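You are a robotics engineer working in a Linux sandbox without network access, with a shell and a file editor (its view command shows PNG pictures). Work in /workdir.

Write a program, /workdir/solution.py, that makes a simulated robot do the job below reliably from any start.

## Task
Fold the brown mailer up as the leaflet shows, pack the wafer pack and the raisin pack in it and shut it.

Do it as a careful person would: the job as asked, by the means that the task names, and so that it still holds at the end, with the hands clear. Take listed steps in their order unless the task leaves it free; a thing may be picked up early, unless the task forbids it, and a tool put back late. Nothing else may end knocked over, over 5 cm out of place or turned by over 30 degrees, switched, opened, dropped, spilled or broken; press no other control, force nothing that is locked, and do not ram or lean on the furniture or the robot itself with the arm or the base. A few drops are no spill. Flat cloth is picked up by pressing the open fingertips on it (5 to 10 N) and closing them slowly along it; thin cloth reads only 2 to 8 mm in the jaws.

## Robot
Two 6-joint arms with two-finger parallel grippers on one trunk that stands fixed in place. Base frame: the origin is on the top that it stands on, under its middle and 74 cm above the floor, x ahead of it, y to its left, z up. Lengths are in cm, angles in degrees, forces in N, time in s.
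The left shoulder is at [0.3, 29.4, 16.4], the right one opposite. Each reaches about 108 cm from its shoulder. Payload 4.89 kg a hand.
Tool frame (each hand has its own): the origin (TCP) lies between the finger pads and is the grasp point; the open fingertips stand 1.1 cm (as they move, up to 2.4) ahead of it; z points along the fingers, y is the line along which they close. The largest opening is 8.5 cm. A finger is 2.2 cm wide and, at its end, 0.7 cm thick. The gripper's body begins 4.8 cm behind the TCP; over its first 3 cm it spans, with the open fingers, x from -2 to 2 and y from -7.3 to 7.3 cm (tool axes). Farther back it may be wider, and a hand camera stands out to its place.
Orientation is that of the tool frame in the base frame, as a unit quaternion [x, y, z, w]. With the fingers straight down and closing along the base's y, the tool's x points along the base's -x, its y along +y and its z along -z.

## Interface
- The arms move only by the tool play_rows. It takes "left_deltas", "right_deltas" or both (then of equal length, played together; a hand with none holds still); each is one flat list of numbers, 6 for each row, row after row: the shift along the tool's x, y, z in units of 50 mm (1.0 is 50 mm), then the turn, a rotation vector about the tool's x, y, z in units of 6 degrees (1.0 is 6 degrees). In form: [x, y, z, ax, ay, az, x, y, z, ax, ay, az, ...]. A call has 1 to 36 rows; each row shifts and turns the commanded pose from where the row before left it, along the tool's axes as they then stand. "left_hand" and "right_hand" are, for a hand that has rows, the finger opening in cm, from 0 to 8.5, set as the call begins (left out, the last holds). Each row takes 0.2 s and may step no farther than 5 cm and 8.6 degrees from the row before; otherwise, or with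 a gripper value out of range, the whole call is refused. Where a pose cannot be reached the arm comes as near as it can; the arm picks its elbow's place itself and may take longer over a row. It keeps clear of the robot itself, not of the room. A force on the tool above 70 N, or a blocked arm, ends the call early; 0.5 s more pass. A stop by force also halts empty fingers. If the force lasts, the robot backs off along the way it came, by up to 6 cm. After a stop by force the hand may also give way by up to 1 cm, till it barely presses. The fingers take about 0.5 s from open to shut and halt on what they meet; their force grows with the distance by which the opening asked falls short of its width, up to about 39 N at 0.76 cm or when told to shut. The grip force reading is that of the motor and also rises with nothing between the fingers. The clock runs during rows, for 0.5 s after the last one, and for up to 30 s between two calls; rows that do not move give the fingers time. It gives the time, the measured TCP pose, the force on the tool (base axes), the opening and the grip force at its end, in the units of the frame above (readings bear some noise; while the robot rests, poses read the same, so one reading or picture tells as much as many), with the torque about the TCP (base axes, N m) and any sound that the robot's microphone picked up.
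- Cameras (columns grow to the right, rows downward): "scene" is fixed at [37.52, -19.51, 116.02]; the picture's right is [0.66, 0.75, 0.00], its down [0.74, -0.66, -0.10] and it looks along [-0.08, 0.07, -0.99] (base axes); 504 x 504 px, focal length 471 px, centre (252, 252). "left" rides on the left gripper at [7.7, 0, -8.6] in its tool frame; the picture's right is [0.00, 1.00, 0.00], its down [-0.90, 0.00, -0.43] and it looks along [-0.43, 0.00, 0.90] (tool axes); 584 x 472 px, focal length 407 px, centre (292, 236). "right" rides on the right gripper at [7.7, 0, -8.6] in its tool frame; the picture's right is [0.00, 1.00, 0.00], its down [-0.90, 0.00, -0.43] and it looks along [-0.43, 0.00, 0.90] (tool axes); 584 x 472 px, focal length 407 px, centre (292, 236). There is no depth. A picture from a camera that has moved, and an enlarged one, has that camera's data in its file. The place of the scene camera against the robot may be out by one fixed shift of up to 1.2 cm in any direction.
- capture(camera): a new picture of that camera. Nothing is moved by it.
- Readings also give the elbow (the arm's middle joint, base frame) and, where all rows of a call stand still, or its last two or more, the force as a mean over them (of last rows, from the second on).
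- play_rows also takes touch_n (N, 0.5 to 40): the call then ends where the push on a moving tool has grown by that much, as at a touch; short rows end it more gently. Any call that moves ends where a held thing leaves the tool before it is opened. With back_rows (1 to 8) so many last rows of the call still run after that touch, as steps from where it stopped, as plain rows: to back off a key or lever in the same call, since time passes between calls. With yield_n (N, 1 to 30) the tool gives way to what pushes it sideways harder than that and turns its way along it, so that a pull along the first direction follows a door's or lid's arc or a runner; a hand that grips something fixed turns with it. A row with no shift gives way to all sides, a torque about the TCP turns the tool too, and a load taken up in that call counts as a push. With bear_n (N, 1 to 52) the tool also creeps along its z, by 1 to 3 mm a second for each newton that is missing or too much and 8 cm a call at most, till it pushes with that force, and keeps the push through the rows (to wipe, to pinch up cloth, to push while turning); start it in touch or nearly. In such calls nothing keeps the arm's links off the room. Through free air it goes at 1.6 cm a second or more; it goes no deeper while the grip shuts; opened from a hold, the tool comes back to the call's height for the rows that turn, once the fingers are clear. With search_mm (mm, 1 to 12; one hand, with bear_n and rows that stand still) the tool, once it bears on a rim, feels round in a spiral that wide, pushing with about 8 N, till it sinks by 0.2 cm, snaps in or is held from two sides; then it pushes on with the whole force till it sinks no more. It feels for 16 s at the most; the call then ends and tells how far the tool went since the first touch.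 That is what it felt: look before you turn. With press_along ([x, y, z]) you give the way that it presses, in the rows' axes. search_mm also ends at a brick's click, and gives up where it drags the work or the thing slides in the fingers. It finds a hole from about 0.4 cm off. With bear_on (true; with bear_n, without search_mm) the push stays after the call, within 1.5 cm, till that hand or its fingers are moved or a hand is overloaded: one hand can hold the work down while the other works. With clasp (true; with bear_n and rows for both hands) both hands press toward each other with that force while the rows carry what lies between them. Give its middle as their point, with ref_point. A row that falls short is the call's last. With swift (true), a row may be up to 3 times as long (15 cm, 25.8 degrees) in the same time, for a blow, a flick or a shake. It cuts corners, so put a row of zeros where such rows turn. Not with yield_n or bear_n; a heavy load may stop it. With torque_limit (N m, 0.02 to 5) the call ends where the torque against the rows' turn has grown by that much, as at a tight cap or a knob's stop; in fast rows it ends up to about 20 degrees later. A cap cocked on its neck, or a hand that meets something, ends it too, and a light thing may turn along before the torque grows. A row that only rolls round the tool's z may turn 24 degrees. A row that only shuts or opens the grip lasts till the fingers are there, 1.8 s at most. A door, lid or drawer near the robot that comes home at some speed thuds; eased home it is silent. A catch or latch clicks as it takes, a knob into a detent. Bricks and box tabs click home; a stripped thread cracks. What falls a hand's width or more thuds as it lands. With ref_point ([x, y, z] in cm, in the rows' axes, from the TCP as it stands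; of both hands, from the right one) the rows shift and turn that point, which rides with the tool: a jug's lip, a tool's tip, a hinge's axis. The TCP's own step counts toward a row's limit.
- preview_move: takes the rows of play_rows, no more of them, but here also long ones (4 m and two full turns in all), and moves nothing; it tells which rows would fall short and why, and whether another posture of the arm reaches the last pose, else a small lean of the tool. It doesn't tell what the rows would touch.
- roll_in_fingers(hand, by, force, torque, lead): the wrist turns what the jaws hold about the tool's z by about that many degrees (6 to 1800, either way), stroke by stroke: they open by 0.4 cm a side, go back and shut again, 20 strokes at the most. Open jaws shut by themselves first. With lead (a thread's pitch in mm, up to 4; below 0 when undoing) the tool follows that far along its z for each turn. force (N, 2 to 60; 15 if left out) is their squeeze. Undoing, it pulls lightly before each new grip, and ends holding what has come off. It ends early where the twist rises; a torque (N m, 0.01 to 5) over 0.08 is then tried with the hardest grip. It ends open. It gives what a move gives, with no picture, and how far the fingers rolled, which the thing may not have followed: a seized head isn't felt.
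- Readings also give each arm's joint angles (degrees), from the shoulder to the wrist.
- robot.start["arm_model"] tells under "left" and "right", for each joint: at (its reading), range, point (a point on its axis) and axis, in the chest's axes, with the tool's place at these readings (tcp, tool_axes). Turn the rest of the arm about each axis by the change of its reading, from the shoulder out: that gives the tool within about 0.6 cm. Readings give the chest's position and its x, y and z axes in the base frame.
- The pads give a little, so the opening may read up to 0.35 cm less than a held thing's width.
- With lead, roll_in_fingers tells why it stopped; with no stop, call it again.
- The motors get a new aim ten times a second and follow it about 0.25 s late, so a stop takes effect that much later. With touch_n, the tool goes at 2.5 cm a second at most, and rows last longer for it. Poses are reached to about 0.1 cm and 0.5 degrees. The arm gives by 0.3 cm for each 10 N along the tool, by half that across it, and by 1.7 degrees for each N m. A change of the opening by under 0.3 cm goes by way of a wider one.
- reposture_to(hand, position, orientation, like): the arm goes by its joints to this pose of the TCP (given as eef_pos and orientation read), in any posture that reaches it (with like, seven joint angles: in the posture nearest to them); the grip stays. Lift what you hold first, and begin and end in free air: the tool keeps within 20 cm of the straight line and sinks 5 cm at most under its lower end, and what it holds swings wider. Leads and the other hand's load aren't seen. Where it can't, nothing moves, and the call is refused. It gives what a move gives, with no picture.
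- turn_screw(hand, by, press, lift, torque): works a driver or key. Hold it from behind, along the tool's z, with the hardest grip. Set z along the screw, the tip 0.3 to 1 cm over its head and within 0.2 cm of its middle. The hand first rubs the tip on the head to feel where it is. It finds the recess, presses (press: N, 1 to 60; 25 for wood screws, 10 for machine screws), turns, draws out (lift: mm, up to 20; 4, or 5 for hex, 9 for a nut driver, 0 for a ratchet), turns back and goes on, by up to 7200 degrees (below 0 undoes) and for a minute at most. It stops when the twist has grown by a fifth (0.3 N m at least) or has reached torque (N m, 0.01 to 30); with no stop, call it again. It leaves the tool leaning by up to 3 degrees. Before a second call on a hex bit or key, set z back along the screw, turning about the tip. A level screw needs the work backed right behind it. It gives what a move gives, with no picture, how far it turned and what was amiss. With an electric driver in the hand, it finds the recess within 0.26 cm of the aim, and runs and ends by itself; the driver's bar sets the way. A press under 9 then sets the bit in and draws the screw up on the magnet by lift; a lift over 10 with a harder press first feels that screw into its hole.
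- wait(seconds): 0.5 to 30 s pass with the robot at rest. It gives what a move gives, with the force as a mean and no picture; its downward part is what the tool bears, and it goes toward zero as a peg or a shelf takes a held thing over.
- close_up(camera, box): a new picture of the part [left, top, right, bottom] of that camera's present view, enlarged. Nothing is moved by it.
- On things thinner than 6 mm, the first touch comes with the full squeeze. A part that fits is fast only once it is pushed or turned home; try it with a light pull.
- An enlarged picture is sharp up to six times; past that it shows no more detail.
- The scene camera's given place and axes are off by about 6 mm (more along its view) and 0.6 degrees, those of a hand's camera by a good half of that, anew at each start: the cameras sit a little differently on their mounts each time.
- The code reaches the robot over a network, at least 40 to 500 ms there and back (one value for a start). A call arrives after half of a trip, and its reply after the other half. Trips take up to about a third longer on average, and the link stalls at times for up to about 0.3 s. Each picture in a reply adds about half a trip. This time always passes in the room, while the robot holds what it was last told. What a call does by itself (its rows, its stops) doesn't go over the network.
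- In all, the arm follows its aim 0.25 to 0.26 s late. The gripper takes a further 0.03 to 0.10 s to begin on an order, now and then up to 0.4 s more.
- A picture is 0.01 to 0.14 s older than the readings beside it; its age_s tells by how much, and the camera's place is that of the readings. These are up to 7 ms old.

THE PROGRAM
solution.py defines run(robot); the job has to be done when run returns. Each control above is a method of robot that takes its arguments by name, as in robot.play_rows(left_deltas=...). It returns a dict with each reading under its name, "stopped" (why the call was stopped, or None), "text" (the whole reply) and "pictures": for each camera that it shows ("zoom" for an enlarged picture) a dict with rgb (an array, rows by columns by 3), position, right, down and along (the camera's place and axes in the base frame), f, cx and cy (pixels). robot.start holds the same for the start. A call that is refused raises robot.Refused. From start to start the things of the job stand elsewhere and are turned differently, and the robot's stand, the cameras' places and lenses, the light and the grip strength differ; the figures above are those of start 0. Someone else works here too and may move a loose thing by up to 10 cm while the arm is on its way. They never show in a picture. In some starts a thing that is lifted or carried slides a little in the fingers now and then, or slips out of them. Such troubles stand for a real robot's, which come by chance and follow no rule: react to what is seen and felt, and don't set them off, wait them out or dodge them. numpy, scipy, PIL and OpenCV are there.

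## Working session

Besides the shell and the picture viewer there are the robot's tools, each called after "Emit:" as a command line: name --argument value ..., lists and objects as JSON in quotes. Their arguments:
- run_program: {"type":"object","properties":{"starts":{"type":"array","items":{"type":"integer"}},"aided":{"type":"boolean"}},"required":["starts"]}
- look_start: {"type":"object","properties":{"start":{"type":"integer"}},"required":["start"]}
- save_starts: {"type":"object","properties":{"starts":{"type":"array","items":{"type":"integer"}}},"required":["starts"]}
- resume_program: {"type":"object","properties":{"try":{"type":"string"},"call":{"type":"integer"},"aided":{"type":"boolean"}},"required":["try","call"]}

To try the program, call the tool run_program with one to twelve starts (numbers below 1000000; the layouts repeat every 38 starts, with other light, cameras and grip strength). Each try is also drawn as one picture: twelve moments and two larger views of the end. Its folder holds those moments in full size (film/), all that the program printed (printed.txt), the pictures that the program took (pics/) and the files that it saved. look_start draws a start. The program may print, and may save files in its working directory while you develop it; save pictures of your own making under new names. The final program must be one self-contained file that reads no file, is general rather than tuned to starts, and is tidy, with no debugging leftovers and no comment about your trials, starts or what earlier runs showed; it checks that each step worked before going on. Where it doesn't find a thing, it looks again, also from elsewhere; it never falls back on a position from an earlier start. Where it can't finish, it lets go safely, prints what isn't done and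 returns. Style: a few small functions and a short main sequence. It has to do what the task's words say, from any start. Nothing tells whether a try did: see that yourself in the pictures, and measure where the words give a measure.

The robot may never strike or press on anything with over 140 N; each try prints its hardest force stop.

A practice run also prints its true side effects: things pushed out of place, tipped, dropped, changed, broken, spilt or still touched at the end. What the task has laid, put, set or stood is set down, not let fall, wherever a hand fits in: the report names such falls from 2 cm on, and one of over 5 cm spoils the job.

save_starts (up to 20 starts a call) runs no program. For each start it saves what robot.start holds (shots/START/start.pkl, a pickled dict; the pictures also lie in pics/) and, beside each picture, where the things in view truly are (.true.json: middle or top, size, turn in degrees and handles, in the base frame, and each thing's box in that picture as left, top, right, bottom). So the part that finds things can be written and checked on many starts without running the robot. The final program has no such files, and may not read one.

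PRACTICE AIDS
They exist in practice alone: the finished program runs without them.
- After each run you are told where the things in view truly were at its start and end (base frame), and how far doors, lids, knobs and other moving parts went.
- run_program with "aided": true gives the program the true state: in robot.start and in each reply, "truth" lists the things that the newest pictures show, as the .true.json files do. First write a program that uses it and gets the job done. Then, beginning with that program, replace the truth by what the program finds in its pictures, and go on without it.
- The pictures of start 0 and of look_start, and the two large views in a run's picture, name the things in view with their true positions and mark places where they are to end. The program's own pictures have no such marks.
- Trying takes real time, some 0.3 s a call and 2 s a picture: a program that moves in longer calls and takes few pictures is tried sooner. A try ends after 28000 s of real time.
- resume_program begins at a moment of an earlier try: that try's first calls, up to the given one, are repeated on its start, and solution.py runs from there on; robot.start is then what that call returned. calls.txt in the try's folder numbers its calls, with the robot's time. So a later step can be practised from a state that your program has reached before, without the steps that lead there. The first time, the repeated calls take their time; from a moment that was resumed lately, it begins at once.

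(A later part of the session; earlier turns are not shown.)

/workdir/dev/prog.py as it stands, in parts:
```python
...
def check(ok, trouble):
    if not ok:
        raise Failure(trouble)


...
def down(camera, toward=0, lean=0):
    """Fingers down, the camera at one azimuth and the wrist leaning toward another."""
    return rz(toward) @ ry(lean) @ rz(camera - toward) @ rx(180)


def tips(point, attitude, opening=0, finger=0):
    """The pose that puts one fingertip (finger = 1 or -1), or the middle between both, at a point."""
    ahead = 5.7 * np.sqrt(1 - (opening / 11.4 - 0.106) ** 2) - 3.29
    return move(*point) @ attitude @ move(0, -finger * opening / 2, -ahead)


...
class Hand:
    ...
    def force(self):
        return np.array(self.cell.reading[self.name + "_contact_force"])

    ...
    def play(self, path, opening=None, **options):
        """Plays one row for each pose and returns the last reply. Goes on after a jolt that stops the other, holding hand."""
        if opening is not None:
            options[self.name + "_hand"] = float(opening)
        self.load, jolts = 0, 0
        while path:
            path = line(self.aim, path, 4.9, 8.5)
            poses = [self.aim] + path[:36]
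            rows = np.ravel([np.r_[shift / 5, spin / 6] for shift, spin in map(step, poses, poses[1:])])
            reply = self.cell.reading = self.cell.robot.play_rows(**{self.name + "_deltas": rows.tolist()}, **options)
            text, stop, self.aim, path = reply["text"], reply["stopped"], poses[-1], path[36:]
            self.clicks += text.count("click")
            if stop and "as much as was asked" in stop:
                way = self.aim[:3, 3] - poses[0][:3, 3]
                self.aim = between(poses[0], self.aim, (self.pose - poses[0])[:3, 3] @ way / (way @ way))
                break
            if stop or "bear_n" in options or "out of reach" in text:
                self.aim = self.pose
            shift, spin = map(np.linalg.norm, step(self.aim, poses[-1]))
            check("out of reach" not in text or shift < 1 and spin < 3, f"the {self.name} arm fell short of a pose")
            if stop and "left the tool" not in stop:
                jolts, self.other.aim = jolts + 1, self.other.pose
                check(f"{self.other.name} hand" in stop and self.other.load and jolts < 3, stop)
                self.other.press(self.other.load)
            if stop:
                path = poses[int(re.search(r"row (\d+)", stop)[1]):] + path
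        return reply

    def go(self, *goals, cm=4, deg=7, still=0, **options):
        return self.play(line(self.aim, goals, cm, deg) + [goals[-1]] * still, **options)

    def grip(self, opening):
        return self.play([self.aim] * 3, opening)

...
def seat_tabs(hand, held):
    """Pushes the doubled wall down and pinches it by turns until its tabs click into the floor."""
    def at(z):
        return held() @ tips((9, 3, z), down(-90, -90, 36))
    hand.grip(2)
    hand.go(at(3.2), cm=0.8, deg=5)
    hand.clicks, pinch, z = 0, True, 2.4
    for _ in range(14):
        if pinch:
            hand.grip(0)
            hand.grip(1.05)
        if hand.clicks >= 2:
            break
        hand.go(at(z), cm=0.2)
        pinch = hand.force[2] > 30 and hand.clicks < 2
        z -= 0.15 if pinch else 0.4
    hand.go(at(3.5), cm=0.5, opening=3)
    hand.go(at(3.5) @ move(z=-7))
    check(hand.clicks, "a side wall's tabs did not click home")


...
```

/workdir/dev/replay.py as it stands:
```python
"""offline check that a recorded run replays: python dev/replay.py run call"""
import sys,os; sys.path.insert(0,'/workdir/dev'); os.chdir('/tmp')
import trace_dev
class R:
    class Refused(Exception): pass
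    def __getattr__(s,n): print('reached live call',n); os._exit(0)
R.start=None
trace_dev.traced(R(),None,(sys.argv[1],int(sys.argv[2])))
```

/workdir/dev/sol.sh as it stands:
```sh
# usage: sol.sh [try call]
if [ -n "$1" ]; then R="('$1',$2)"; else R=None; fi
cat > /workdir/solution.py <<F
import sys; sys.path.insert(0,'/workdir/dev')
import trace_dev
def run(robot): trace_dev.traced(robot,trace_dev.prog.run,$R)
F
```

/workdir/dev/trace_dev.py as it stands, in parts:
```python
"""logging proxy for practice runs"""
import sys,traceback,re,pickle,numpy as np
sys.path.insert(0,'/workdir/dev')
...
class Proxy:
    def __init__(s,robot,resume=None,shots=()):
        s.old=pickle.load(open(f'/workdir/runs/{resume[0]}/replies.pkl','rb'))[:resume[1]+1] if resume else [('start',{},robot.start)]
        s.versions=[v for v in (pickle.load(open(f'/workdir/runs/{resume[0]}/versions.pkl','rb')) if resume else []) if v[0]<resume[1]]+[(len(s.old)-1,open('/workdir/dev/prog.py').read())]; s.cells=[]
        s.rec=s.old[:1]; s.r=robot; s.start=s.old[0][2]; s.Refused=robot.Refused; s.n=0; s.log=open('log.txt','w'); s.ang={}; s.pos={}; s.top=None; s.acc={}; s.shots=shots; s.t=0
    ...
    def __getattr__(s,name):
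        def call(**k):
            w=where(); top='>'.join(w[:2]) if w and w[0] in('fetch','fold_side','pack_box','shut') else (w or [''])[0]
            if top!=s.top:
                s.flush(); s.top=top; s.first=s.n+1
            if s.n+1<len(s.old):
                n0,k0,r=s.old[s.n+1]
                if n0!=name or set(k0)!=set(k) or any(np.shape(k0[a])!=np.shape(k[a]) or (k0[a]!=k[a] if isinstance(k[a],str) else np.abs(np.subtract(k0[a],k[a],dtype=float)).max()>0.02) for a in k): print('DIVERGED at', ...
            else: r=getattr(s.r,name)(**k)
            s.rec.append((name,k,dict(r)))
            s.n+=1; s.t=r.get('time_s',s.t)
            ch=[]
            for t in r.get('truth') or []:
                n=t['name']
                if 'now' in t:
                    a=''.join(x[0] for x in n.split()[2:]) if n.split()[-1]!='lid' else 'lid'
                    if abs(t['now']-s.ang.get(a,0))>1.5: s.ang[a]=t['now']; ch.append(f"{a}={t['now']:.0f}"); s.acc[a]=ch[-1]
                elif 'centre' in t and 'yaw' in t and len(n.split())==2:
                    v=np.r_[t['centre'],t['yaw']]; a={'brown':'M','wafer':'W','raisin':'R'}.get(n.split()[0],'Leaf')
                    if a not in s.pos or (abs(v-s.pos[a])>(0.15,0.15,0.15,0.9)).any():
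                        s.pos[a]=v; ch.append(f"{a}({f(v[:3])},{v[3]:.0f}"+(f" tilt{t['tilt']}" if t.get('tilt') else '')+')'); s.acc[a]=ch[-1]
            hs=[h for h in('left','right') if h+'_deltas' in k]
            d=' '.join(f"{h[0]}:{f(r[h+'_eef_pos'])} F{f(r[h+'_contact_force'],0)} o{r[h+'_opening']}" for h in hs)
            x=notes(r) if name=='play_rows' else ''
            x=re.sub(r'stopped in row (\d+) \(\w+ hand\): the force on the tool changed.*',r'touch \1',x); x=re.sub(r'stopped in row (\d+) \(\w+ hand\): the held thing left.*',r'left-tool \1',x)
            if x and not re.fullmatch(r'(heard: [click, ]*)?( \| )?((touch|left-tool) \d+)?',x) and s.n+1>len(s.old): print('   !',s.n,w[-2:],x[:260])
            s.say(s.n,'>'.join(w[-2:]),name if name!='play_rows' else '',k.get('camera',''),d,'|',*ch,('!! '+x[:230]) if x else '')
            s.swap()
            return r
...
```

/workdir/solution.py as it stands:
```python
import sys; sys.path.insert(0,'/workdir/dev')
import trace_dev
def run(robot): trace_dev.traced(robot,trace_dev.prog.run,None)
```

```bash
cd /workdir && cat dev/exp.py; python - <<'E'
import pickle
for run,a,b in (('089_start72',166,180),('086_start71',179,196),('086_start71',243,256)):
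    rec=pickle.load(open(f'runs/{run}/replies.pkl','rb'))
    for n in range(a,b):
        nm,k,r=rec[n]; h='left' if 'left_deltas' in k else 'right'
        A={t['name'][13:]:t['now'] for t in r['truth'] if 'now' in t}
        print(n,k.get(h+'_hand'),len(k[h+'_deltas'])//6,r['time_s'],r[h+'_eef_pos'],r[h+'_opening'],r[h+'_finger_force'],r[h+'_contact_force'],r[h+'_ft_torque'],[v for a_,v in A.items() if ('wall top' in a_ or 'inner' in a_ or 'outer' in a_) and v>20])
E
```

```text
"""helpers for experiments on a resumed state (aided)"""
import sys; sys.path.insert(0,'/workdir/dev')
import prog
from prog import *
np.set_printoptions(precision=2,suppress=True,linewidth=200)
def truth(cell): return {t['name']:t for t in cell.reading.get('truth') or []}
def frame(cell):
    M=truth(cell)['brown mailer']; return flat(*M['centre'][:2],M['yaw'])
def angle(cell,name): return truth(cell)['brown mailer '+name]['now']
def tip(hand,flap):
    o=hand.opening; ahead = 5.7 * np.sqrt(1 - (o / 11.4 - 0.106) ** 2) - 3.29
    c=[(inv(flap.crease)@hand.pose@np.array([0,sy*o/2,ahead,1]))[[0,2]] for sy in(1,-1)]
    return max(c,key=lambda p:p[0])
def show(tag,hand,flap,name='front wall'):
    F=flap.crease[:3,:3].T@hand.force; M=truth(hand.cell)['brown mailer']
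    print(tag,'tip',tip(hand,flap),'F',F[[0,2]].round(1),'a',angle(hand.cell,name),M['centre'][:2],M['yaw'])
166 None 8 339.2 [25.18, 7.77, 5.13] 2.11 1.6 [0.9, 2.0, 1.3] [0.07, 0.01, -0.03] [123.6, 42.5, 90.4]
167 0.0 3 340.6 [25.15, 7.56, 5.06] 0.93 21.3 [2.3, -3.7, 0.5] [-0.12, -0.03, -0.07] [122.6, 56.4, 90.5]
168 1.05 3 342.2 [25.17, 7.66, 5.08] 1.21 2.2 [0.4, 3.2, -0.3] [0.09, -0.02, -0.01] [121.5, 53.0, 90.4]
169 None 5 343.8 [25.06, 7.71, 4.35] 1.25 2.8 [-0.8, -0.8, 3.3] [-0.02, 0.02, -0.01] [120.7, 90.4, 54.8]
170 None 3 345.0 [25.02, 7.69, 3.89] 1.25 2.7 [1.7, -1.7, 3.2] [-0.03, -0.02, 0.06] [120.4, 90.4, 55.5]
171 None 2 346.0 [25.04, 7.68, 3.66] 1.25 1.9 [-1.1, -0.6, 9.0] [-0.03, -0.18, -0.02] [120.2, 90.4, 56.2]
172 None 3 347.1 [25.09, 7.7, 3.6] 1.25 2.4 [-2.0, -4.9, 16.9] [-0.08, -0.45, -0.04] [118.6, 90.4, 57.7]
173 None 2 348.1 [25.15, 7.69, 3.45] 1.25 3.2 [-5.4, -3.1, 26.1] [-0.19, -0.9, -0.01] [113.5, 90.2, 62.9]
174 None 3 349.3 [25.2, 7.75, 3.36] 1.32 4.6 [-6.0, -9.1, 39.0] [-0.26, -1.21, -0.01] [109.4, 90.3, 66.4]
175 0.0 3 350.7 [25.19, 7.6, 3.34] 0.96 20.8 [-5.7, -9.9, 39.6] [-0.79, -1.14, 0.39] [111.5, 90.0, 68.0]
176 1.05 3 352.8 [25.21, 7.6, 3.46] 1.09 0.4 [-2.1, -0.4, 2.6] [0.04, -0.18, -0.03] [114.2, 90.4, 64.4]
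177 None 1 353.5 [25.19, 7.68, 3.32] 1.18 3.2 [-6.6, -10.6, 39.0] [-0.06, -1.33, -0.12] [109.3, 90.4, 68.9]
178 0.0 3 355.0 [25.2, 7.64, 3.31] 1.13 21.1 [-7.9, -11.7, 39.7] [-0.3, -1.37, 0.11] [109.2, 90.3, 69.1]
179 1.05 3 357.2 [25.21, 7.56, 3.42] 1.07 0.7 [-0.5, -0.5, 2.0] [0.03, -0.14, -0.02] [90.3, 114.2, 64.6]
179 None 8 384.6 [19.17, -8.96, 5.15] 2.03 0.9 [1.6, -2.2, 0.9] [-0.07, -0.01, 0.0] [124.0, 44.6, 90.4]
180 0.0 3 386.0 [19.11, -8.87, 5.16] 0.93 40.7 [1.9, 2.0, 0.2] [0.12, 0.0, -0.06] [122.9, 56.4, 90.5]
181 1.05 3 388.1 [19.12, -8.9, 5.15] 1.02 6.9 [1.5, -2.1, -0.2] [-0.07, -0.03, -0.07] [122.2, 55.4, 90.4]
182 None 4 389.5 [19.19, -8.87, 4.55] 0.96 5.1 [1.4, 3.6, 6.7] [0.02, 0.05, -0.06] [120.2, 90.4, 58.9]
183 None 2 390.5 [19.18, -8.84, 4.1] 0.91 4.5 [0.1, 0.4, 6.3] [0.0, 0.05, -0.01] [119.7, 90.4, 59.8]
184 None 3 391.6 [19.17, -8.86, 3.75] 0.91 5.3 [0.3, 3.8, 6.5] [0.08, 0.08, -0.03] [119.3, 90.4, 60.2]
185 None 3 392.8 [19.17, -8.87, 3.57] 0.91 4.9 [-3.7, 1.4, 15.1] [0.13, -0.19, -0.06] [118.7, 90.4, 60.9]
186 None 3 394.0 [19.23, -8.85, 3.48] 0.91 4.8 [-2.9, 2.3, 23.2] [0.13, -0.51, -0.15] [114.6, 90.2, 65.3]
187 None 2 395.0 [19.29, -8.85, 3.39] 0.91 6.0 [-7.5, 5.1, 36.8] [0.23, -1.1, -0.15] [90.1, 111.9, 68.1]
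188 0.0 3 396.4 [19.3, -8.84, 3.38] 0.91 40.7 [-4.7, 7.0, 41.7] [0.58, -1.01, -0.82] [90.0, 111.2, 68.8]
189 1.05 3 398.4 [19.3, -8.84, 3.46] 1.0 0.3 [-0.9, 0.5, 3.9] [-0.04, -0.16, 0.0] [90.1, 113.5, 65.8]
190 None 1 399.2 [19.3, -8.9, 3.31] 1.09 2.3 [-6.2, 5.8, 40.2] [0.05, -1.45, -0.02] [90.2, 109.7, 69.0]
191 0.0 3 400.7 [19.35, -8.85, 3.3] 0.93 41.3 [-5.5, 7.6, 38.6] [0.34, -1.48, -0.16] [90.1, 110.4, 69.6]
192 1.05 3 402.8 [19.32, -8.88, 3.38] 1.09 0.0 [-1.1, 0.4, 1.7] [-0.04, -0.14, 0.03] [90.4, 111.4, 67.4]
193 None 1 403.6 [19.33, -8.91, 3.29] 1.1 2.3 [-7.5, 6.3, 39.9] [-0.02, -1.5, 0.0] [90.4, 110.0, 68.8]
194 0.0 3 404.9 [19.36, -8.85, 3.27] 0.89 40.7 [-6.3, 10.2, 41.8] [0.33, -1.46, -0.11] [90.2, 109.8, 70.3]
195 1.05 3 406.1 [19.33, -8.95, 3.16] 1.08 2.9 [-4.9, 5.8, 36.4] [0.16, -1.45, -0.09] [99.2, 90.3, 81.1]
243 None 8 513.5 [20.18, 7.12, 5.13] 2.09 1.8 [1.3, 3.1, 1.1] [0.09, -0.04, -0.02] [97.1, 89.7, 128.6, 37.4, 90.4, 83.3]
244 0.0 3 514.9 [20.17, 6.93, 5.11] 0.93 40.9 [1.5, -4.5, 0.2] [-0.19, -0.04, -0.07] [97.1, 90.0, 123.3, 56.1, 90.5, 83.4]
245 1.05 3 516.1 [20.12, 7.09, 5.14] 1.22 7.5 [1.1, -1.0, 0.3] [-0.03, 0.02, 0.05] [97.1, 90.0, 124.1, 50.2, 90.4, 83.4]
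246 None 5 517.7 [20.18, 7.05, 4.55] 1.15 5.0 [-0.5, -3.4, 7.4] [-0.09, 0.01, 0.01] [97.1, 89.8, 122.1, 90.4, 54.2, 83.4]
247 None 3 518.9 [20.2, 7.04, 4.18] 1.12 4.3 [1.1, -4.4, 5.4] [-0.1, 0.02, 0.05] [121.5, 97.1, 89.8, 90.4, 55.4, 83.4]
248 None 3 520.0 [20.22, 7.02, 3.86] 1.12 3.6 [0.3, -0.6, -0.7] [-0.02, -0.01, 0.02] [121.2, 90.4, 97.0, 90.0, 83.4, 56.3]
249 None 1 520.9 [20.21, 7.01, 3.68] 1.12 3.5 [0.9, 0.9, 5.5] [-0.11, -0.34, 0.08] [120.8, 90.4, 97.0, 89.8, 83.5, 56.8]
250 None 3 522.1 [20.22, 7.04, 3.58] 1.09 3.1 [-1.8, -4.7, 15.3] [-0.16, -0.4, 0.09] [117.1, 90.3, 97.0, 89.8, 83.5, 60.8]
251 None 3 523.3 [20.24, 7.01, 3.45] 1.09 3.9 [-1.9, -3.3, 21.7] [-0.19, -0.48, 0.15] [108.8, 89.9, 97.0, 89.8, 83.5, 69.5]
252 None 2 524.2 [20.31, 7.02, 3.36] 1.09 4.1 [-4.1, -4.8, 34.6] [-0.21, -1.02, 0.17] [108.4, 89.8, 97.0, 89.8, 83.5, 69.8]
253 0.0 3 525.6 [20.33, 6.96, 3.37] 0.92 41.1 [-1.9, -7.6, 35.7] [-0.32, -0.82, 0.64] [90.0, 110.2, 97.0, 89.8, 83.5, 69.9]
254 1.05 3 527.3 [20.34, 6.98, 3.49] 1.05 0.2 [-0.3, -2.2, 3.2] [0.07, -0.12, -0.03] [113.0, 90.4, 96.8, 89.8, 83.6, 66.2]
255 None 1 528.0 [20.31, 7.05, 3.2] 1.12 3.3 [-5.9, -5.3, 32.7] [-0.22, -1.05, 0.19] [91.7, 89.7, 96.8, 89.8, 83.6, 88.7]
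```

```bash
cd /workdir && python - <<'E'
s=open('dev/prog.py').read()
a='check("out of reach" not in text or shift < 1 and spin < 3,'
assert a in s
s=s.replace(a,'check("out of reach" not in text or shift < 2 and spin < 6,')
open('dev/prog.py','w').write(s)
s=open('dev/trace_dev.py').read()
s=s.replace("open('/workdir/dev/prog.py').read())]; s.cells","open('/workdir/dev/prog.py').read()+(open('/workdir/dev/over.py').read() if os.path.exists('/workdir/dev/over.py') else ''))]; s.cells").replace("import sys,traceback","import os,sys,traceback")
s=s.replace("o{r[h+'_opening']}\"","o{r[h+'_opening']}/{r[h+'_finger_force']:.0f}\"")
open('dev/trace_dev.py','w').write(s)
E
cat > dev/over.py <<'E'

def rep(hand,tag):
    r=hand.cell.reading; A={t['name'][13:]:t['now'] for t in r['truth'] if 'now' in t}
    s='left' if hand.name=='right' else 'right'
    print(tag,r['time_s'],r[hand.name+'_eef_pos'],r[hand.name+'_opening'],r[hand.name+'_finger_force'],r[hand.name+'_contact_force'],[A.get(s+' '+n) for n in('outer wall','wall top','inner wall')],hand.clicks)
def seat_tabs(hand, held):
    def at(z):
        return held() @ tips((9, 3, z), down(-90, -90, 36))
    hand.grip(2)
    hand.go(at(3.2), cm=0.8, deg=5)
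    hand.clicks=0
    hand.grip(0); rep(hand,'pinch')
    z=2.4
    for k in range(4):
        while hand.force[2]<38 and not hand.clicks:
            hand.go(at(z),cm=0.2); rep(hand,f'z{z:.2f}'); z-=min(0.5,max(0.1,(42-hand.force[2])*0.03))
        hand.grip(1.4); rep(hand,'open')
        if hand.clicks: break
        hand.grip(0); rep(hand,'pinch')
    raise KeyError
E
bash dev/sol.sh 089_start72 164; python -u dev/replay.py 089_start72 164 2>&1 | tail -3
```

```text
[141-164] 335s fold_side>roll_side M(27.2,16.4,0.2,84) liw=125 lwt=44 low=90 lfe=89 lbe=89
reached live call play_rows
```

Emit:
resume_program --try "runs/089_start72" --call 164 --aided true

```text
start 72: the program ran to its end; ended at 371 s after 20 calls; force stops 0; side effects: mailer is still touched; mailer left side is still touched; mailer left roll is still touched; mailer left inner is still touched; picture: runs/090_start72/film.png
truly, at the start (base frame, cm): brown mailer middle [16.9, -11.1, 0.2], turned 110.0 degrees; wafer pack middle [15.7, -62.7, 0.9], turned -44.0 degrees; brown mailer inside top [16.6, -11.3, 0.3], turned 110.0 degrees; raisin pack middle [23.0, 13.1, 0.9], turned 12.0 degrees; brown mailer front wall middle [25.2, -8.1, 0.2], turned to 0.0 degrees (shut 90.0, open 0.0); brown mailer left front ear middle [29.1, -18.9, 0.2], turned to -0.0 degrees (shut 90.0, open 0.0); brown mailer right front ear middle [21.0, 2.7, 0.2], turned to -0.0 degrees (shut 90.0, open 0.0); brown mailer left outer wall middle [21.3, -22.8, 0.2], turned to -0.0 degrees (shut 90.0, open 0.0); brown mailer right outer wall middle [12.6, 0.6, 0.2], turned to -0.0 degrees (shut 90.0, open 0.0); brown mailer left wall top middle [22.5, -26.1, 0.2], turned to 0.0 degrees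 (shut 90.0, open 0.0); brown mailer right wall top middle [11.3, 3.9, 0.2], turned to 0.0 degrees (shut 90.0, open 0.0); brown mailer left inner wall middle [23.7, -29.3, 0.2], turned to 0.0 degrees (shut 90.0, open 0.0)
truly, at the end (base frame, cm): brown mailer middle [27.3, 16.4, 0.2], turned 84.0 degrees; wafer pack middle [15.7, -62.7, 0.9], turned -44.0 degrees; brown mailer inside top [26.9, 16.4, 0.3], turned 84.0 degrees; raisin pack middle [28.6, 45.2, 0.9], turned 150.0 degrees; brown mailer left outer wall middle [26.4, 7.1, 3.3], turned to 90.0 degrees (shut 90.0, open 0.0); brown mailer right outer wall middle [28.6, 28.8, 0.2], turned to 0.6 degrees (shut 90.0, open 0.0); brown mailer right back ear middle [21.2, 28.2, 3.0], turned to -32.2 degrees (shut 90.0, open 0.0); brown mailer front wall middle [33.4, 15.7, 3.2], turned to 82.4 degrees (shut 90.0, open 0.0); brown mailer back wall middle [21.3, 17.0, 3.3], turned to 82.4 degrees (shut 90.0, open 0.0); brown mailer left lid wing middle [17.4, 6.8, 11.4], turned to 0.0 degrees (shut 90.0, open 0.0); brown mailer right lid wing middle [19.6, 27.8, 11.4], turned to 0.1 degrees (shut 90.0, open 0.0); brown mailer lid middle [18.5, 17.3, 11.4], turned to -18.0 degrees (shut 90.0, open 0.0); brown mailer tuck flap middle [15.0, 17.7, 18.8], turned to 0.9 degrees (shut 90.0, open 0.0)
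truly, parts that move: brown mailer front wall turns from 90 (shut) to 0 (open) degrees: 0 at the start, 0 to 160.4 on the way, 82.4 at the end; brown mailer left front ear turns from 90 (shut) to 0 (open) degrees: -0 at the start, -70.5 to 154 on the way, 89.6 at the end; brown mailer right front ear turns from 90 (shut) to 0 (open) degrees: -0 at the start, -70.5 to -0 on the way, -34 at the end; brown mailer left outer wall turns from 90 (shut) to 0 (open) degrees: -0 at the start, -0.2 to 90.4 on the way, 90 at the end; brown mailer right outer wall turns from 90 (shut) to 0 (open) degrees: -0 at the start, -0 to 0.6 on the way, 0.6 at the end; brown mailer left wall top turns from 90 (shut) to 0 (open) degrees: 0 at the start, -1.4 to 70.3 on the way, 67.3 at the end; brown mailer right wall top turns from 90 (shut) to 0 (open) degrees: 0 at the start, 0 to 0 on the way, -0 at the end; brown mailer left inner wall turns from 90 (shut) to 0 (open) degrees: 0 at the start, 0 to 132.8 on the way, 112.7 at the end
[141-164] 335s fold_side>roll_side M(27.2,16.4,0.2,84) liw=125 lwt=44 low=90 lfe=89 lbe=89
pinch 347.6 [25.05, 7.57, 5.02] 0.92 20.8 [-0.1, -6.4, 1.7] [90.4, 57.9, 121.6] 0
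z2.40 349.1 [25.05, 7.56, 4.98] 0.92 20.9 [-2.6, -10.0, 23.7] [90.4, 59.7, 119.8] 0
z1.90 350.3 [25.09, 7.55, 4.51] 0.92 20.4 [-2.2, -7.2, 24.5] [90.4, 60.4, 119.2] 0
z1.40 351.5 [25.11, 7.57, 3.9] 0.92 20.9 [-0.7, -9.9, 25.0] [90.4, 60.7, 118.9] 0
z0.90 352.7 [25.11, 7.54, 3.66] 0.92 21.0 [-3.0, -8.4, 31.5] [90.4, 61.0, 118.7] 0
z0.58 353.7 [25.13, 7.56, 3.6] 0.92 21.0 [-3.7, -11.8, 36.9] [90.4, 61.8, 117.9] 0
z0.43 354.5 [25.14, 7.57, 3.56] 0.92 20.8 [-3.6, -11.9, 40.1] [90.4, 63.4, 116.4] 0
open 356.5 [25.14, 7.55, 3.65] 1.44 0.4 [-0.5, -0.5, 3.9] [90.3, 60.8, 116.0] 0
pinch 357.9 [25.15, 7.54, 3.65] 0.92 20.6 [-0.3, -0.4, 4.5] [90.4, 61.0, 118.6] 0
z0.33 358.7 [25.15, 7.57, 3.53] 0.92 20.1 [-4.3, -13.2, 41.2] [90.4, 64.8, 115.0] 0
open 360.7 [25.16, 7.58, 3.62] 1.44 0.1 [-1.1, -0.1, 3.8] [90.4, 63.5, 113.3] 0
pinch 362.1 [25.17, 7.55, 3.61] 0.91 20.9 [-0.6, -1.1, 3.3] [90.2, 63.3, 116.5] 0
z0.23 362.9 [25.19, 7.56, 3.48] 0.91 20.4 [-4.8, -13.9, 43.0] [90.4, 67.4, 112.6] 0
open 365.2 [25.24, 7.53, 3.58] 1.46 0.3 [-0.6, 0.5, 2.4] [90.3, 61.9, 115.0] 0
pinch 366.6 [25.24, 7.53, 3.58] 0.93 20.9 [-0.7, 0.0, 3.2] [90.2, 63.1, 116.7] 0
z0.13 367.4 [25.24, 7.6, 3.42] 0.93 20.9 [-6.3, -11.9, 47.3] [90.4, 70.3, 109.8] 0
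open 369.7 [25.24, 7.53, 3.54] 1.47 0.6 [-0.4, -0.5, 2.5] [90.1, 66.3, 110.8] 0
pinch 371.1 [25.23, 7.52, 3.52] 0.9 20.6 [-1.7, -0.8, 4.2] [90.0, 67.3, 112.7] 0
FAILED KeyError() @ run:1203>fold_box:1172>fold_side:1011>seat_tabs:1231
[165-184] 371s fold_side>seat_tabs lwt=66 liw=113 bw=81
```

```bash
cd /workdir && python - <<'E'
s=open('dev/over.py').read()
s=s[:s.index('    hand.clicks=0')]+'''    hand.clicks=0
    hand.grip(0.7); rep(hand,'pinch')
    z=2.4
    for k in range(3):
        while hand.force[2]<50 and not hand.clicks:
            hand.go(at(z),cm=0.2); rep(hand,f'z{z:.2f}'); z-=min(0.4,max(0.1,(54-hand.force[2])*0.03))
        if hand.clicks: break
        z+=0.8; hand.go(at(z),cm=0.2); rep(hand,'up'); z-=0.4
    raise KeyError
'''
open('dev/over.py','w').write(s)
E
```

```text
(no output)
```

Emit:
resume_program --try "runs/089_start72" --call 164 --aided true

```text
start 72: the program ran to its end; ended at 362 s after 17 calls; force stops 0; side effects: mailer is still touched; mailer left side is still touched; mailer left roll is still touched; picture: runs/091_start72/film.png
truly, at the start (base frame, cm): brown mailer middle [16.9, -11.1, 0.2], turned 110.0 degrees; wafer pack middle [15.7, -62.7, 0.9], turned -44.0 degrees; brown mailer inside top [16.6, -11.3, 0.3], turned 110.0 degrees; raisin pack middle [23.0, 13.1, 0.9], turned 12.0 degrees; brown mailer front wall middle [25.2, -8.1, 0.2], turned to 0.0 degrees (shut 90.0, open 0.0); brown mailer left front ear middle [29.1, -18.9, 0.2], turned to -0.0 degrees (shut 90.0, open 0.0); brown mailer right front ear middle [21.0, 2.7, 0.2], turned to -0.0 degrees (shut 90.0, open 0.0); brown mailer left outer wall middle [21.3, -22.8, 0.2], turned to -0.0 degrees (shut 90.0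, open 0.0); brown mailer right outer wall middle [12.6, 0.6, 0.2], turned to -0.0 degrees (shut 90.0, open 0.0); brown mailer left wall top middle [22.5, -26.1, 0.2], turned to 0.0 degrees (shut 90.0, open 0.0); brown mailer right wall top middle [11.3, 3.9, 0.2], turned to 0.0 degrees (shut 90.0, open 0.0); brown mailer left inner wall middle [23.7, -29.3, 0.2], turned to 0.0 degrees (shut 90.0, open 0.0)
truly, at the end (base frame, cm): brown mailer middle [27.2, 16.5, 0.1], turned 83.0 degrees; wafer pack middle [15.7, -62.7, 0.9], turned -44.0 degrees; brown mailer inside top [26.8, 16.5, 0.3], turned 83.0 degrees; raisin pack middle [28.6, 45.2, 0.9], turned 150.0 degrees; brown mailer left outer wall middle [26.1, 7.2, 3.3], turned to 90.4 degrees (shut 90.0, open 0.0); brown mailer right outer wall middle [28.7, 28.9, 0.2], turned to 0.9 degrees (shut 90.0, open 0.0); brown mailer right wall top middle [29.1, 32.3, 0.3], turned to -0.0 degrees (shut 90.0, open 0.0); brown mailer right back ear middle [21.3, 28.4, 3.0], turned to -32.2 degrees (shut 90.0, open 0.0); brown mailer front wall middle [33.1, 15.7, 3.2], turned to 83.7 degrees (shut 90.0, open 0.0); brown mailer back wall middle [21.2, 17.2, 3.3], turned to 83.7 degrees (shut 90.0, open 0.0); brown mailer left lid wing middle [17.4, 7.0, 11.5], turned to 0.0 degrees (shut 90.0, open 0.0); brown mailer right inner wall middle [29.5, 35.7, 0.3], turned to -0.0 degrees (shut 90.0, open 0.0); brown mailer right lid wing middle [19.9, 27.9, 11.5], turned to 0.1 degrees (shut 90.0, open 0.0); brown mailer lid middle [18.7, 17.5, 11.4], turned to -18.0 degrees (shut 90.0, open 0.0); brown mailer tuck flap middle [15.3, 17.9, 19.0], turned to 0.9 degrees (shut 90.0, open 0.0)
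truly, parts that move: brown mailer front wall turns from 90 (shut) to 0 (open) degrees: 0 at the start, 0 to 83.7 on the way, 83.7 at the end; brown mailer left front ear turns from 90 (shut) to 0 (open) degrees: -0 at the start, -0 to 90.4 on the way, 90.4 at the end; brown mailer right front ear turns from 90 (shut) to 0 (open) degrees: -0 at the start, -0 to -0 on the way, -0 at the end; brown mailer left outer wall turns from 90 (shut) to 0 (open) degrees: -0 at the start, -0 to 90.4 on the way, 90.4 at the end; brown mailer right outer wall turns from 90 (shut) to 0 (open) degrees: -0 at the start, -0 to 1 on the way, 0.9 at the end; brown mailer left wall top turns from 90 (shut) to 0 (open) degrees: 0 at the start, 0 to 87.1 on the way, 87.1 at the end; brown mailer right wall top turns from 90 (shut) to 0 (open) degrees: 0 at the start, 0 to 0 on the way, -0 at the end; brown mailer left inner wall turns from 90 (shut) to 0 (open) degrees: 0 at the start, 0 to 125.1 on the way, 93 at the end
[141-164] 335s fold_side>roll_side M(27.2,16.4,0.2,84) liw=125 lwt=44 low=90 lfe=89 lbe=89
pinch 346.0 [25.08, 7.67, 5.03] 1.12 7.5 [0.0, -3.9, 0.7] [90.4, 54.9, 121.5] 0
z2.40 347.6 [25.04, 7.61, 4.5] 1.02 6.1 [-1.2, -5.2, 6.8] [90.4, 58.0, 120.3] 0
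z2.00 348.8 [25.02, 7.59, 4.05] 0.94 4.9 [1.1, -4.2, 5.8] [90.4, 59.0, 120.0] 0
z1.60 349.9 [25.01, 7.6, 3.67] 0.94 4.9 [-1.3, -4.5, 9.9] [90.4, 59.4, 119.7] 0
z1.20 351.1 [25.06, 7.61, 3.57] 0.94 5.5 [-4.4, -6.7, 18.3] [90.4, 60.2, 119.0] 0
z0.80 352.3 [25.06, 7.61, 3.51] 0.94 5.8 [-3.2, -10.4, 26.0] [90.4, 62.7, 116.3] 0
z0.40 353.5 [25.14, 7.62, 3.39] 1.0 6.2 [-7.3, -8.7, 37.7] [90.3, 66.8, 112.2] 0
z0.00 362.3 [24.93, 7.75, 3.09] 0.98 6.9 [-22.0, -14.4, 45.4] [90.4, 87.1, 93.0] 2
FAILED KeyError() @ run:1203>fold_box:1172>fold_side:1011>seat_tabs:1230
[165-181] 362s fold_side>seat_tabs lwt=87 liw=93 bw=83 M(27.2,16.4,0.2,83) fw=83
```

```bash
cd /workdir && sed -n '/^165 /,$p' runs/091_start72/log.txt | cut -c1-250
```

```text
165 seat_tabs>grip   r:27.3,7.3,6.0 F0,2,0 o2.03/1 | lwt=50 liw=117 bw=81 
166 fold_side>seat_tabs   r:25.1,7.8,5.0 F0,1,0 o2.03/0 | liw=121 lwt=47 
167 seat_tabs>grip   r:25.1,7.7,5.0 F0,-4,1 o1.12/8 | lwt=55 
168 fold_side>seat_tabs   r:25.0,7.6,4.5 F-1,-5,7 o1.02/6 | lwt=58 
169 fold_side>seat_tabs   r:25.0,7.6,4.0 F1,-4,6 o0.94/5 | 
170 fold_side>seat_tabs   r:25.0,7.6,3.7 F-1,-4,10 o0.94/5 | liw=120 
171 fold_side>seat_tabs   r:25.1,7.6,3.6 F-4,-7,18 o0.94/6 | lwt=60 
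172 fold_side>seat_tabs   r:25.1,7.6,3.5 F-3,-10,26 o0.94/6 | liw=116 lwt=63 
173 fold_side>seat_tabs   r:25.1,7.6,3.4 F-7,-9,38 o1.0/6 | liw=112 lwt=67 
174 fold_side>seat_tabs   r:25.2,7.6,3.4 F-2,-4,3 o0.98/5 | liw=114 !! left-tool 3
175 fold_side>seat_tabs   r:25.1,7.6,3.4 F-2,-4,4 o0.98/5 | !! left-tool 1
176 fold_side>seat_tabs   r:25.0,7.6,3.4 F-3,-5,6 o0.98/4 | liw=109 lwt=71 bw=83 !! left-tool 1
177 fold_side>seat_tabs   r:25.0,7.6,3.3 F-1,-4,5 o0.98/6 | M(27.2,16.4,0.2,83) liw=106 lwt=74 fw=83 !! left-tool 1
178 fold_side>seat_tabs   r:25.0,7.6,3.2 F-3,-5,6 o0.98/6 | liw=102 lwt=78 !! heard: click, click | left-tool 1
179 fold_side>seat_tabs   r:24.9,7.7,3.2 F-4,-2,5 o0.98/6 | liw=99 lwt=81 !! left-tool 1
180 fold_side>seat_tabs   r:24.9,7.7,3.2 F-1,-3,4 o0.98/6 | liw=97 lwt=84 !! left-tool 1
181 fold_side>seat_tabs   r:24.9,7.8,3.1 F-22,-14,45 o0.98/7 | liw=93 lwt=87 
```

```bash
cd /workdir && rm dev/over.py && python - <<'E'
s=open('dev/prog.py').read()
a=s.index('def seat_tabs'); b=s.index('    hand.go(at(3.5), cm=0.5, opening=3)')
s=s[:a]+'''def seat_tabs(hand, held):
    """Pinches the doubled wall lightly and pushes it down, again and again, until its tabs click into the floor."""
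    def at(z):
        return held() @ tips((9, 3, z), down(-90, -90, 36))
    hand.grip(2)
    hand.go(at(3.2), cm=0.8, deg=5)
    hand.clicks, z = 0, 1.9
    hand.grip(0.72)
    for _ in range(16):
        hand.go(at(z), cm=0.2)
        if hand.clicks >= 2:
            break
        if hand.force[2] > 42:
            for opening in 0, 1.5, 0.72:
                hand.grip(opening)
        else:
            z -= 0.3
'''+s[b:]
open('dev/prog.py','w').write(s)
E
grep -n "def seat_tabs" -A24 dev/prog.py | tail -8
```

```text
1004-    hand.go(at(3.5), cm=0.5, opening=3)
1005-    hand.go(at(3.5) @ move(z=-7))
1006-    check(hand.clicks, "a side wall's tabs did not click home")
1007-
1008-
1009-def fold_side(hand, held):
1010-    fold_ears(hand, held)
1011-    held = roll_side(hand, held)
```

Emit:
resume_program --try "runs/089_start72" --call 164 --aided true

```text
start 72: the program ran to its end; ended at 828 s after 251 calls; force stops 0; side effects: none; picture: runs/092_start72/film.png
truly, at the start (base frame, cm): brown mailer middle [16.9, -11.1, 0.2], turned 110.0 degrees; wafer pack middle [15.7, -62.7, 0.9], turned -44.0 degrees; brown mailer inside top [16.6, -11.3, 0.3], turned 110.0 degrees; raisin pack middle [23.0, 13.1, 0.9], turned 12.0 degrees; brown mailer front wall middle [25.2, -8.1, 0.2], turned to 0.0 degrees (shut 90.0, open 0.0); brown mailer left front ear middle [29.1, -18.9, 0.2], turned to -0.0 degrees (shut 90.0, open 0.0); brown mailer right front ear middle [21.0, 2.7, 0.2], turned to -0.0 degrees (shut 90.0, open 0.0); brown mailer left outer wall middle [21.3, -22.8, 0.2], turned to -0.0 degrees (shut 90.0, open 0.0); brown mailer right outer wall middle [12.6, 0.6, 0.2], turned to -0.0 degrees (shut 90.0, open 0.0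); brown mailer left wall top middle [22.5, -26.1, 0.2], turned to 0.0 degrees (shut 90.0, open 0.0); brown mailer right wall top middle [11.3, 3.9, 0.2], turned to 0.0 degrees (shut 90.0, open 0.0); brown mailer left inner wall middle [23.7, -29.3, 0.2], turned to 0.0 degrees (shut 90.0, open 0.0)
truly, at the end (base frame, cm): brown mailer middle [24.5, 4.5, 0.2], turned 66.0 degrees; brown mailer right wall top middle [28.2, 12.7, 6.5], turned to 78.9 degrees (shut 90.0, open 0.0); brown mailer right back ear middle [25.1, 14.1, 3.4], turned to 89.5 degrees (shut 90.0, open 0.0); brown mailer right outer wall middle [28.3, 13.0, 3.3], turned to 89.6 degrees (shut 90.0, open 0.0); brown mailer right inner wall middle [28.0, 12.3, 3.5], turned to 100.3 degrees (shut 90.0, open 0.0); brown mailer right front ear middle [31.3, 11.2, 3.4], turned to 89.5 degrees (shut 90.0, open 0.0); brown mailer lid middle [23.8, 4.8, 6.2], turned to 97.3 degrees (shut 90.0, open 0.0)
truly, parts that move: brown mailer front wall turns from 90 (shut) to 0 (open) degrees: 0 at the start, 0 to 84.8 on the way, 84.7 at the end; brown mailer left front ear turns from 90 (shut) to 0 (open) degrees: -0 at the start, -0 to 90.5 on the way, 89.4 at the end; brown mailer right front ear turns from 90 (shut) to 0 (open) degrees: -0 at the start, -0 to 89.5 on the way, 89.5 at the end; brown mailer left outer wall turns from 90 (shut) to 0 (open) degrees: -0 at the start, -0 to 90.4 on the way, 89.5 at the end; brown mailer right outer wall turns from 90 (shut) to 0 (open) degrees: -0 at the start, -0.1 to 90.4 on the way, 89.6 at the end; brown mailer left wall top turns from 90 (shut) to 0 (open) degrees: 0 at the start, 0 to 90.5 on the way, 89.2 at the end; brown mailer right wall top turns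 from 90 (shut) to 0 (open) degrees: 0 at the start, 0 to 81.1 on the way, 78.9 at the end; brown mailer left inner wall turns from 90 (shut) to 0 (open) degrees: 0 at the start, 0 to 125.1 on the way, 90.2 at the end
[141-164] 335s fold_side>roll_side M(27.2,16.4,0.2,84) liw=125 lwt=44 low=90 lfe=89 lbe=89
[165-186] 368s fold_side>seat_tabs lwt=88 liw=93 bw=83 M(27.3,16.4,0.2,84) fw=83
[187-192] 382s take_over M(27.3,16.8,0.2,84)
[193-195] 390s slide_box M(26.3,-16.0,0.2,89)
[196-207] 419s fold_side>fold_ears M(26.2,-16.1,0.2,90) rbe=79
[208-231] 462s fold_side>roll_side M(26.4,-15.8,0.2,89) riw=126 rwt=46 row=90 rbe=89 fw=84 bw=84
[232-241] 476s fold_side>seat_tabs rwt=81 M(26.3,-15.9,0.2,89) riw=99
[242-243] 482s rest
[244-247] 489s slide_box M(26.4,-6.6,0.2,50)
[248-255] 510s fold_wing M(26.7,-6.6,0.2,50) rlw=97 liw=91 lwt=89 lid=-18
[256-265] 534s fold_tuck_flap tf=62 lid=-17
[266-273] 549s take_over M(26.9,-6.6,0.2,50)
[274-276] 557s slide_box M(26.6,6.6,0.3,130) tf=60
[277-284] 577s fold_wing M(26.8,6.5,0.2,130 tilt1) lid=-19
[285-286] 584s make_way
[287-288] 589s slide_box M(24.4,4.3,0.5,65 tilt1)
[289-290] 592s back_off M(24.4,4.4,0.2,65) rwt=79
[291-292] 596s pack_box>make_way
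[293-326] 658s pack_box>put_in W(24.7,3.8,1.2,65) llw=96 rfe=90
[327-331] 667s pack_box>push_back W(22.6,4.8,1.2,66)
[332-378] 750s pack_box>put_in R(26.4,3.1,1.2,65) W(22.6,4.8,1.2,65)
[379-380] 755s pack_box>make_way
[381-386] 765s shut>find_box
[387-405] 804s shut>swing_lid tf=81 lid=97 M(24.5,4.5,0.2,66) W(22.6,4.8,1.2,66)
[406-413] 819s shut>find_box
[414-415] 828s make_way
```

```bash
cd /workdir; grep -E "seat_tabs" runs/092_start72/log.txt | cut -c1-200; sed -n '/^287 /,$p' runs/092_start72/log.txt | grep -v "travel" | cut -c1-200
```

```text
165 seat_tabs>grip   r:27.3,7.3,6.0 F0,2,0 o2.03/1 | lwt=50 liw=117 bw=81 
166 fold_side>seat_tabs   r:25.1,7.7,5.1 F1,0,1 o2.03/0 | liw=122 lwt=47 
167 seat_tabs>grip   r:25.1,7.7,5.0 F-0,-3,1 o1.12/7 | lwt=55 
168 fold_side>seat_tabs   r:25.0,7.6,3.8 F0,-3,7 o0.99/6 | lwt=58 
169 fold_side>seat_tabs   r:25.0,7.6,3.7 F-1,-5,9 o0.99/5 | liw=120 
170 fold_side>seat_tabs   r:25.1,7.6,3.6 F-3,-6,16 o0.97/6 | 
171 fold_side>seat_tabs   r:25.1,7.6,3.5 F-5,-7,24 o0.97/5 | liw=118 lwt=61 
172 fold_side>seat_tabs   r:25.1,7.6,3.5 F-5,-8,28 o0.97/5 | liw=115 lwt=64 
173 fold_side>seat_tabs   r:25.2,7.6,3.4 F-7,-9,36 o1.01/6 | liw=112 lwt=67 
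174 fold_side>seat_tabs   r:25.2,7.6,3.4 F-0,-3,3 o0.92/4 | liw=116 lwt=64 !! left-tool 2
175 fold_side>seat_tabs   r:25.1,7.6,3.4 F-2,-4,4 o0.92/5 | lwt=66 !! left-tool 1
176 fold_side>seat_tabs   r:25.0,7.6,3.4 F-2,-4,3 o0.94/6 | liw=113 !! left-tool 1
177 fold_side>seat_tabs   r:24.9,7.7,3.4 F-3,-4,5 o0.94/4 | M(27.2,16.4,0.2,83) liw=109 lwt=71 fw=83 bw=83 !! left-tool 1
178 fold_side>seat_tabs   r:24.9,7.7,3.3 F-2,-2,4 o0.94/6 | liw=106 lwt=74 !! left-tool 1
179 fold_side>seat_tabs   r:24.9,7.7,3.2 F-3,-3,4 o1.02/5 | liw=102 lwt=78 !! heard: click, click | left-tool 1
180 fold_side>seat_tabs   r:24.9,7.7,3.2 F-4,-2,5 o1.02/6 | liw=100 lwt=80 !! left-tool 1
181 fold_side>seat_tabs   r:24.9,7.7,3.2 F-3,-2,3 o1.02/5 | liw=97 lwt=83 !! left-tool 1
182 fold_side>seat_tabs   r:24.9,7.7,3.2 F-2,-4,4 o1.02/6 | liw=95 lwt=85 !! left-tool 1
183 fold_side>seat_tabs   r:24.9,7.7,3.2 F-1,-3,3 o1.02/6 | liw=93 lwt=88 !! left-tool 1
184 fold_side>seat_tabs   r:24.9,7.8,3.1 F-23,-12,43 o0.96/6 | 
185 fold_side>seat_tabs   r:25.2,7.9,5.3 F0,-0,-0 o2.95/0 | M(27.3,16.4,0.2,84) 
186 fold_side>seat_tabs   r:29.4,7.6,10.9 F-0,-1,-0 o2.95/0 | 
232 seat_tabs>grip   l:28.0,-7.0,6.1 F0,-2,-2 o1.99/1 | rwt=36 
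233 fold_side>seat_tabs   l:25.8,-6.8,5.3 F3,-5,2 o2.1/3 | M(26.3,-15.8,0.2,90) rwt=43 
234 seat_tabs>grip   l:25.7,-6.9,5.1 F3,-9,1 o1.07/7 | riw=123 rwt=53 
235 fold_side>seat_tabs   l:25.7,-6.8,3.9 F-0,-2,6 o0.96/4 | riw=120 rwt=59 
236 fold_side>seat_tabs   l:25.6,-6.9,3.7 F-1,-3,6 o0.96/4 | 
237 fold_side>seat_tabs   l:25.6,-6.9,3.6 F-0,-2,10 o0.96/4 | rwt=61 
238 fold_side>seat_tabs   l:25.7,-6.9,3.4 F-3,-1,16 o0.96/4 | riw=107 rwt=74 
239 fold_side>seat_tabs   l:25.7,-6.9,3.3 F-3,0,22 o0.96/5 | riw=99 rwt=81 !! heard: click, click
240 fold_side>seat_tabs   l:25.6,-6.8,5.3 F-1,1,-0 o3.07/0 | 
241 fold_side>seat_tabs   l:29.6,-7.0,10.9 F0,-1,0 o3.07/0 | M(26.3,-15.9,0.2,89) 
287 slide_box   l:21.9,14.3,3.9 F0,0,3 o0.95/21 | M(26.6,6.5,0.2,130) 
288 slide_box   l:29.6,11.9,4.3 F0,-0,-0 o0.94/21 | M(24.4,4.3,0.5,65 tilt1) 
289 back_off>grip   l:29.6,11.9,4.3 F0,1,0 o3.07/0 | M(24.4,4.4,0.2,65) rwt=79 
290 back_off   l:32.6,10.6,10.4 F0,1,-1 o3.07/0 | 
293 move_pack>find_pack capture scene  | 
    = spot_pack 14.67,-60.64,172.54 False
296 find_pack>view capture right  | 
    = spot_pack 16.12,-62.72,136.46 True
302 move_pack>pick capture right  | 
    = spot_pack 15.67,-62.22,136.32 True
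303 move_pack>pick   r:18.3,-62.5,5.7 F-0,-1,0 o8.53/0 | 
304 move_pack>pick   r:16.8,-62.3,2.9 F-0,-0,0 o8.53/0 | 
305 pick>grip   r:16.9,-62.3,3.2 F-1,2,9 o4.48/21 | W(15.9,-62.2,0.9,-19) 
306 lay>carry   r:27.6,-26.4,5.9 F-1,-0,-0 o4.09/14 | W(26.9,-26.9,3.5,36) llw=96 
307 lay>carry   r:27.8,-26.4,3.8 F0,-1,0 o4.09/15 | W(27.1,-26.9,1.4,36) 
308 lay>carry   r:27.9,-26.4,3.3 F0,0,0 o4.09/14 | W(27.2,-26.9,0.9,36) !! touch 4
309 back_off>grip   r:27.9,-26.4,3.3 F0,0,-1 o8.54/0 | 
310 lay>back_off   r:30.4,-24.3,9.4 F-0,-0,-1 o8.54/0 | 
313 move_pack>find_pack capture scene  | 
    = spot_pack 27.97,-28.67,36.82 True
316 move_pack>pick capture right  | 
    = spot_pack 27.05,-26.46,36.23 True
317 move_pack>pick   r:28.0,-25.7,6.0 F1,0,1 o8.54/0 | 
318 move_pack>pick   r:27.4,-26.1,3.0 F-1,-0,0 o8.54/0 | 
319 pick>grip   r:27.4,-26.1,3.0 F1,-0,0 o3.93/12 | W(26.9,-26.5,0.9,37) 
320 deliver>carry   r:24.9,4.4,11.9 F0,-0,-0 o3.93/12 | W(24.6,3.8,9.8,65) 
321 deliver>carry   r:24.9,4.5,4.5 F-1,0,-0 o3.93/12 | W(24.6,3.8,2.3,65) 
322 deliver>carry   r:25.0,4.6,3.3 F-0,1,-0 o3.93/13 | W(24.7,4.0,1.2,65) !! touch 6
323 move_pack>deliver   r:25.0,4.5,3.4 F-1,0,-1 o3.93/12 | 
324 deliver>grip   r:24.9,4.5,3.4 F-0,0,1 o4.79/0 | W(24.7,3.8,1.2,65) 
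325 move_pack>deliver   r:28.5,2.9,12.0 F0,0,0 o4.79/0 | 
326 deliver>look_into capture right  | rfe=90 
    = spot_pack 24.40,4.21,65.51 True
    = look_into -0.07,0.63 
329 pack_box>push_back   r:28.2,2.5,3.2 F0,0,-0 o0.0/17 | 
330 pack_box>push_back   r:27.0,3.0,4.3 F1,0,0 o0.0/17 | W(22.6,4.8,1.2,66) 
331 pack_box>push_back   r:28.1,2.5,12.3 F-0,0,0 o0.0/17 | 
332 move_pack>find_pack capture scene  | 
    = spot_pack 28.80,42.54,151.80 True
337 move_pack>pick capture left  | 
    = spot_pack 28.17,45.42,149.57 True
338 move_pack>pick   l:29.3,44.6,5.7 F1,-0,-1 o8.47/0 | 
339 move_pack>pick   l:28.7,45.1,2.9 F0,0,0 o8.47/0 | 
340 pick>grip   l:28.7,45.1,2.9 F1,-0,-0 o4.19/12 | 
341 lay>carry   l:27.6,26.6,5.8 F0,0,-0 o4.19/12 | R(27.5,26.7,3.9,152) 
342 lay>carry   l:27.6,26.6,3.7 F0,0,1 o4.19/12 | R(27.4,26.7,1.7,152) 
343 lay>carry   l:27.6,26.6,2.9 F0,-0,1 o4.19/12 | R(27.5,26.7,0.9,152) !! touch 5
344 back_off>grip   l:27.6,26.6,2.9 F-1,-0,-0 o8.52/0 | 
345 lay>back_off   l:29.2,25.7,9.8 F-0,0,-0 o8.52/0 | 
348 move_pack>find_pack capture scene  | 
    = spot_pack 27.81,24.27,153.85 True
351 move_pack>pick capture left  | 
    = spot_pack 27.33,26.40,151.60 True
352 move_pack>pick   l:27.5,27.1,5.3 F0,0,0 o8.52/0 | 
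353 move_pack>pick   l:27.4,26.7,2.4 F0,1,-1 o8.52/0 | 
354 pick>grip   l:27.4,26.7,2.4 F-0,1,0 o6.2/13 | 
355 deliver>carry   l:32.9,22.4,5.5 F0,1,1 o5.52/0 | R(31.0,23.0,0.9,130) !! left-tool 11
356 deliver>carry   l:27.8,2.6,11.3 F0,-0,-1 o5.52/0 | 
357 deliver>grip   l:27.8,2.6,11.3 F0,0,0 o7.03/0 | 
358 move_pack>deliver   l:28.8,2.2,12.0 F0,0,1 o7.03/0 | 
359 deliver>look_into capture left  | 
    = spot_pack None 
    = look_into None 
360 move_pack>find_pack capture scene  | 
    = spot_pack 31.72,20.00,140.35 False
363 find_pack>view capture left  | 
    = spot_pack 30.98,22.79,129.90 True
368 move_pack>pick capture right  | 
    = spot_pack 30.95,23.55,129.64 True
369 move_pack>pick   r:30.9,23.3,5.3 F-2,0,-0 o8.53/0 | 
370 move_pack>pick   r:30.8,23.4,2.2 F-1,0,-0 o8.53/0 | 
371 pick>grip   r:30.8,23.4,2.3 F-1,0,-0 o6.21/13 | R(30.8,23.3,0.9,129) 
372 deliver>carry   r:27.3,2.6,11.1 F-0,-1,0 o6.21/13 | R(27.3,2.6,9.7,64) 
373 deliver>carry   r:27.3,2.6,3.6 F0,-1,-1 o6.21/12 | R(27.2,2.6,2.3,64) 
374 deliver>carry   r:27.3,2.7,2.6 F0,-1,0 o6.21/13 | W(22.6,4.8,1.2,65) R(27.2,2.7,1.2,64) !! touch 6
375 move_pack>deliver   r:26.4,3.1,2.8 F0,1,-1 o6.21/12 | R(26.4,3.1,1.4,64) 
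376 deliver>grip   r:26.4,3.1,2.7 F0,-1,0 o7.02/0 | R(26.4,3.1,1.2,65) 
377 move_pack>deliver   r:28.6,2.1,11.8 F0,-0,-1 o7.02/0 | 
378 deliver>look_into capture right  | 
    = spot_pack 26.36,3.57,64.92 False
    = look_into 0.19,-1.41 
383 measure>view capture left  | 
386 measure>view capture left  | 
    = fit 24.28,4.85,65.12,-0.06 
    = fit 24.25,4.15,65.60,-0.15 
    = find_box 24.27,4.50,65.36 113.16
391 swing_lid>press   r:20.0,-4.8,7.3 F0,-0,1 o8.51/0 | 
392 swing_lid>press   r:20.1,-4.7,7.3 F-1,-2,28 o8.56/1 | 
395 shut>swing_lid   l:15.5,10.9,18.3 F-2,-1,5 o3.1/1 | tf=101 lid=-17 
396 shut>swing_lid   l:19.5,9.0,18.9 F1,1,6 o3.1/1 | tf=108 lid=4 
397 shut>swing_lid   l:23.0,7.4,18.0 F2,1,5 o3.22/1 | lid=24 
398 shut>swing_lid   l:25.9,6.0,15.8 F3,1,5 o3.52/1 | tf=106 lid=44 
399 shut>swing_lid   l:27.9,5.2,12.5 F3,-2,3 o3.94/2 | lid=65 
400 shut>swing_lid   l:28.4,5.0,9.5 F5,-2,2 o4.54/3 | M(24.5,4.5,0.2,66) W(22.6,4.8,1.2,66) lid=82 
401 shut>swing_lid   l:27.9,5.2,9.8 F-1,0,1 o4.47/1 | lid=86 tf=89 
402 shut>swing_lid   l:27.9,5.2,8.5 F1,0,2 o4.42/0 | lid=97 tf=81 
403 shut>swing_lid   l:27.8,5.2,12.3 F-0,-0,0 o4.42/0 | 
410 measure>view capture left  | 
413 measure>view capture left  | 
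    = fit 24.27,4.90,65.24,0.00 
    = fit 24.27,4.19,65.48,0.00 
    = fit 24.27,4.90,65.24,-3.00 
    = fit 24.27,4.19,65.48,-3.00 
    = fit 24.27,4.90,65.24,-7.00 
    = fit 24.27,4.18,65.48,-0.24 
    = find_box 24.27,4.50,65.36 0.0
```

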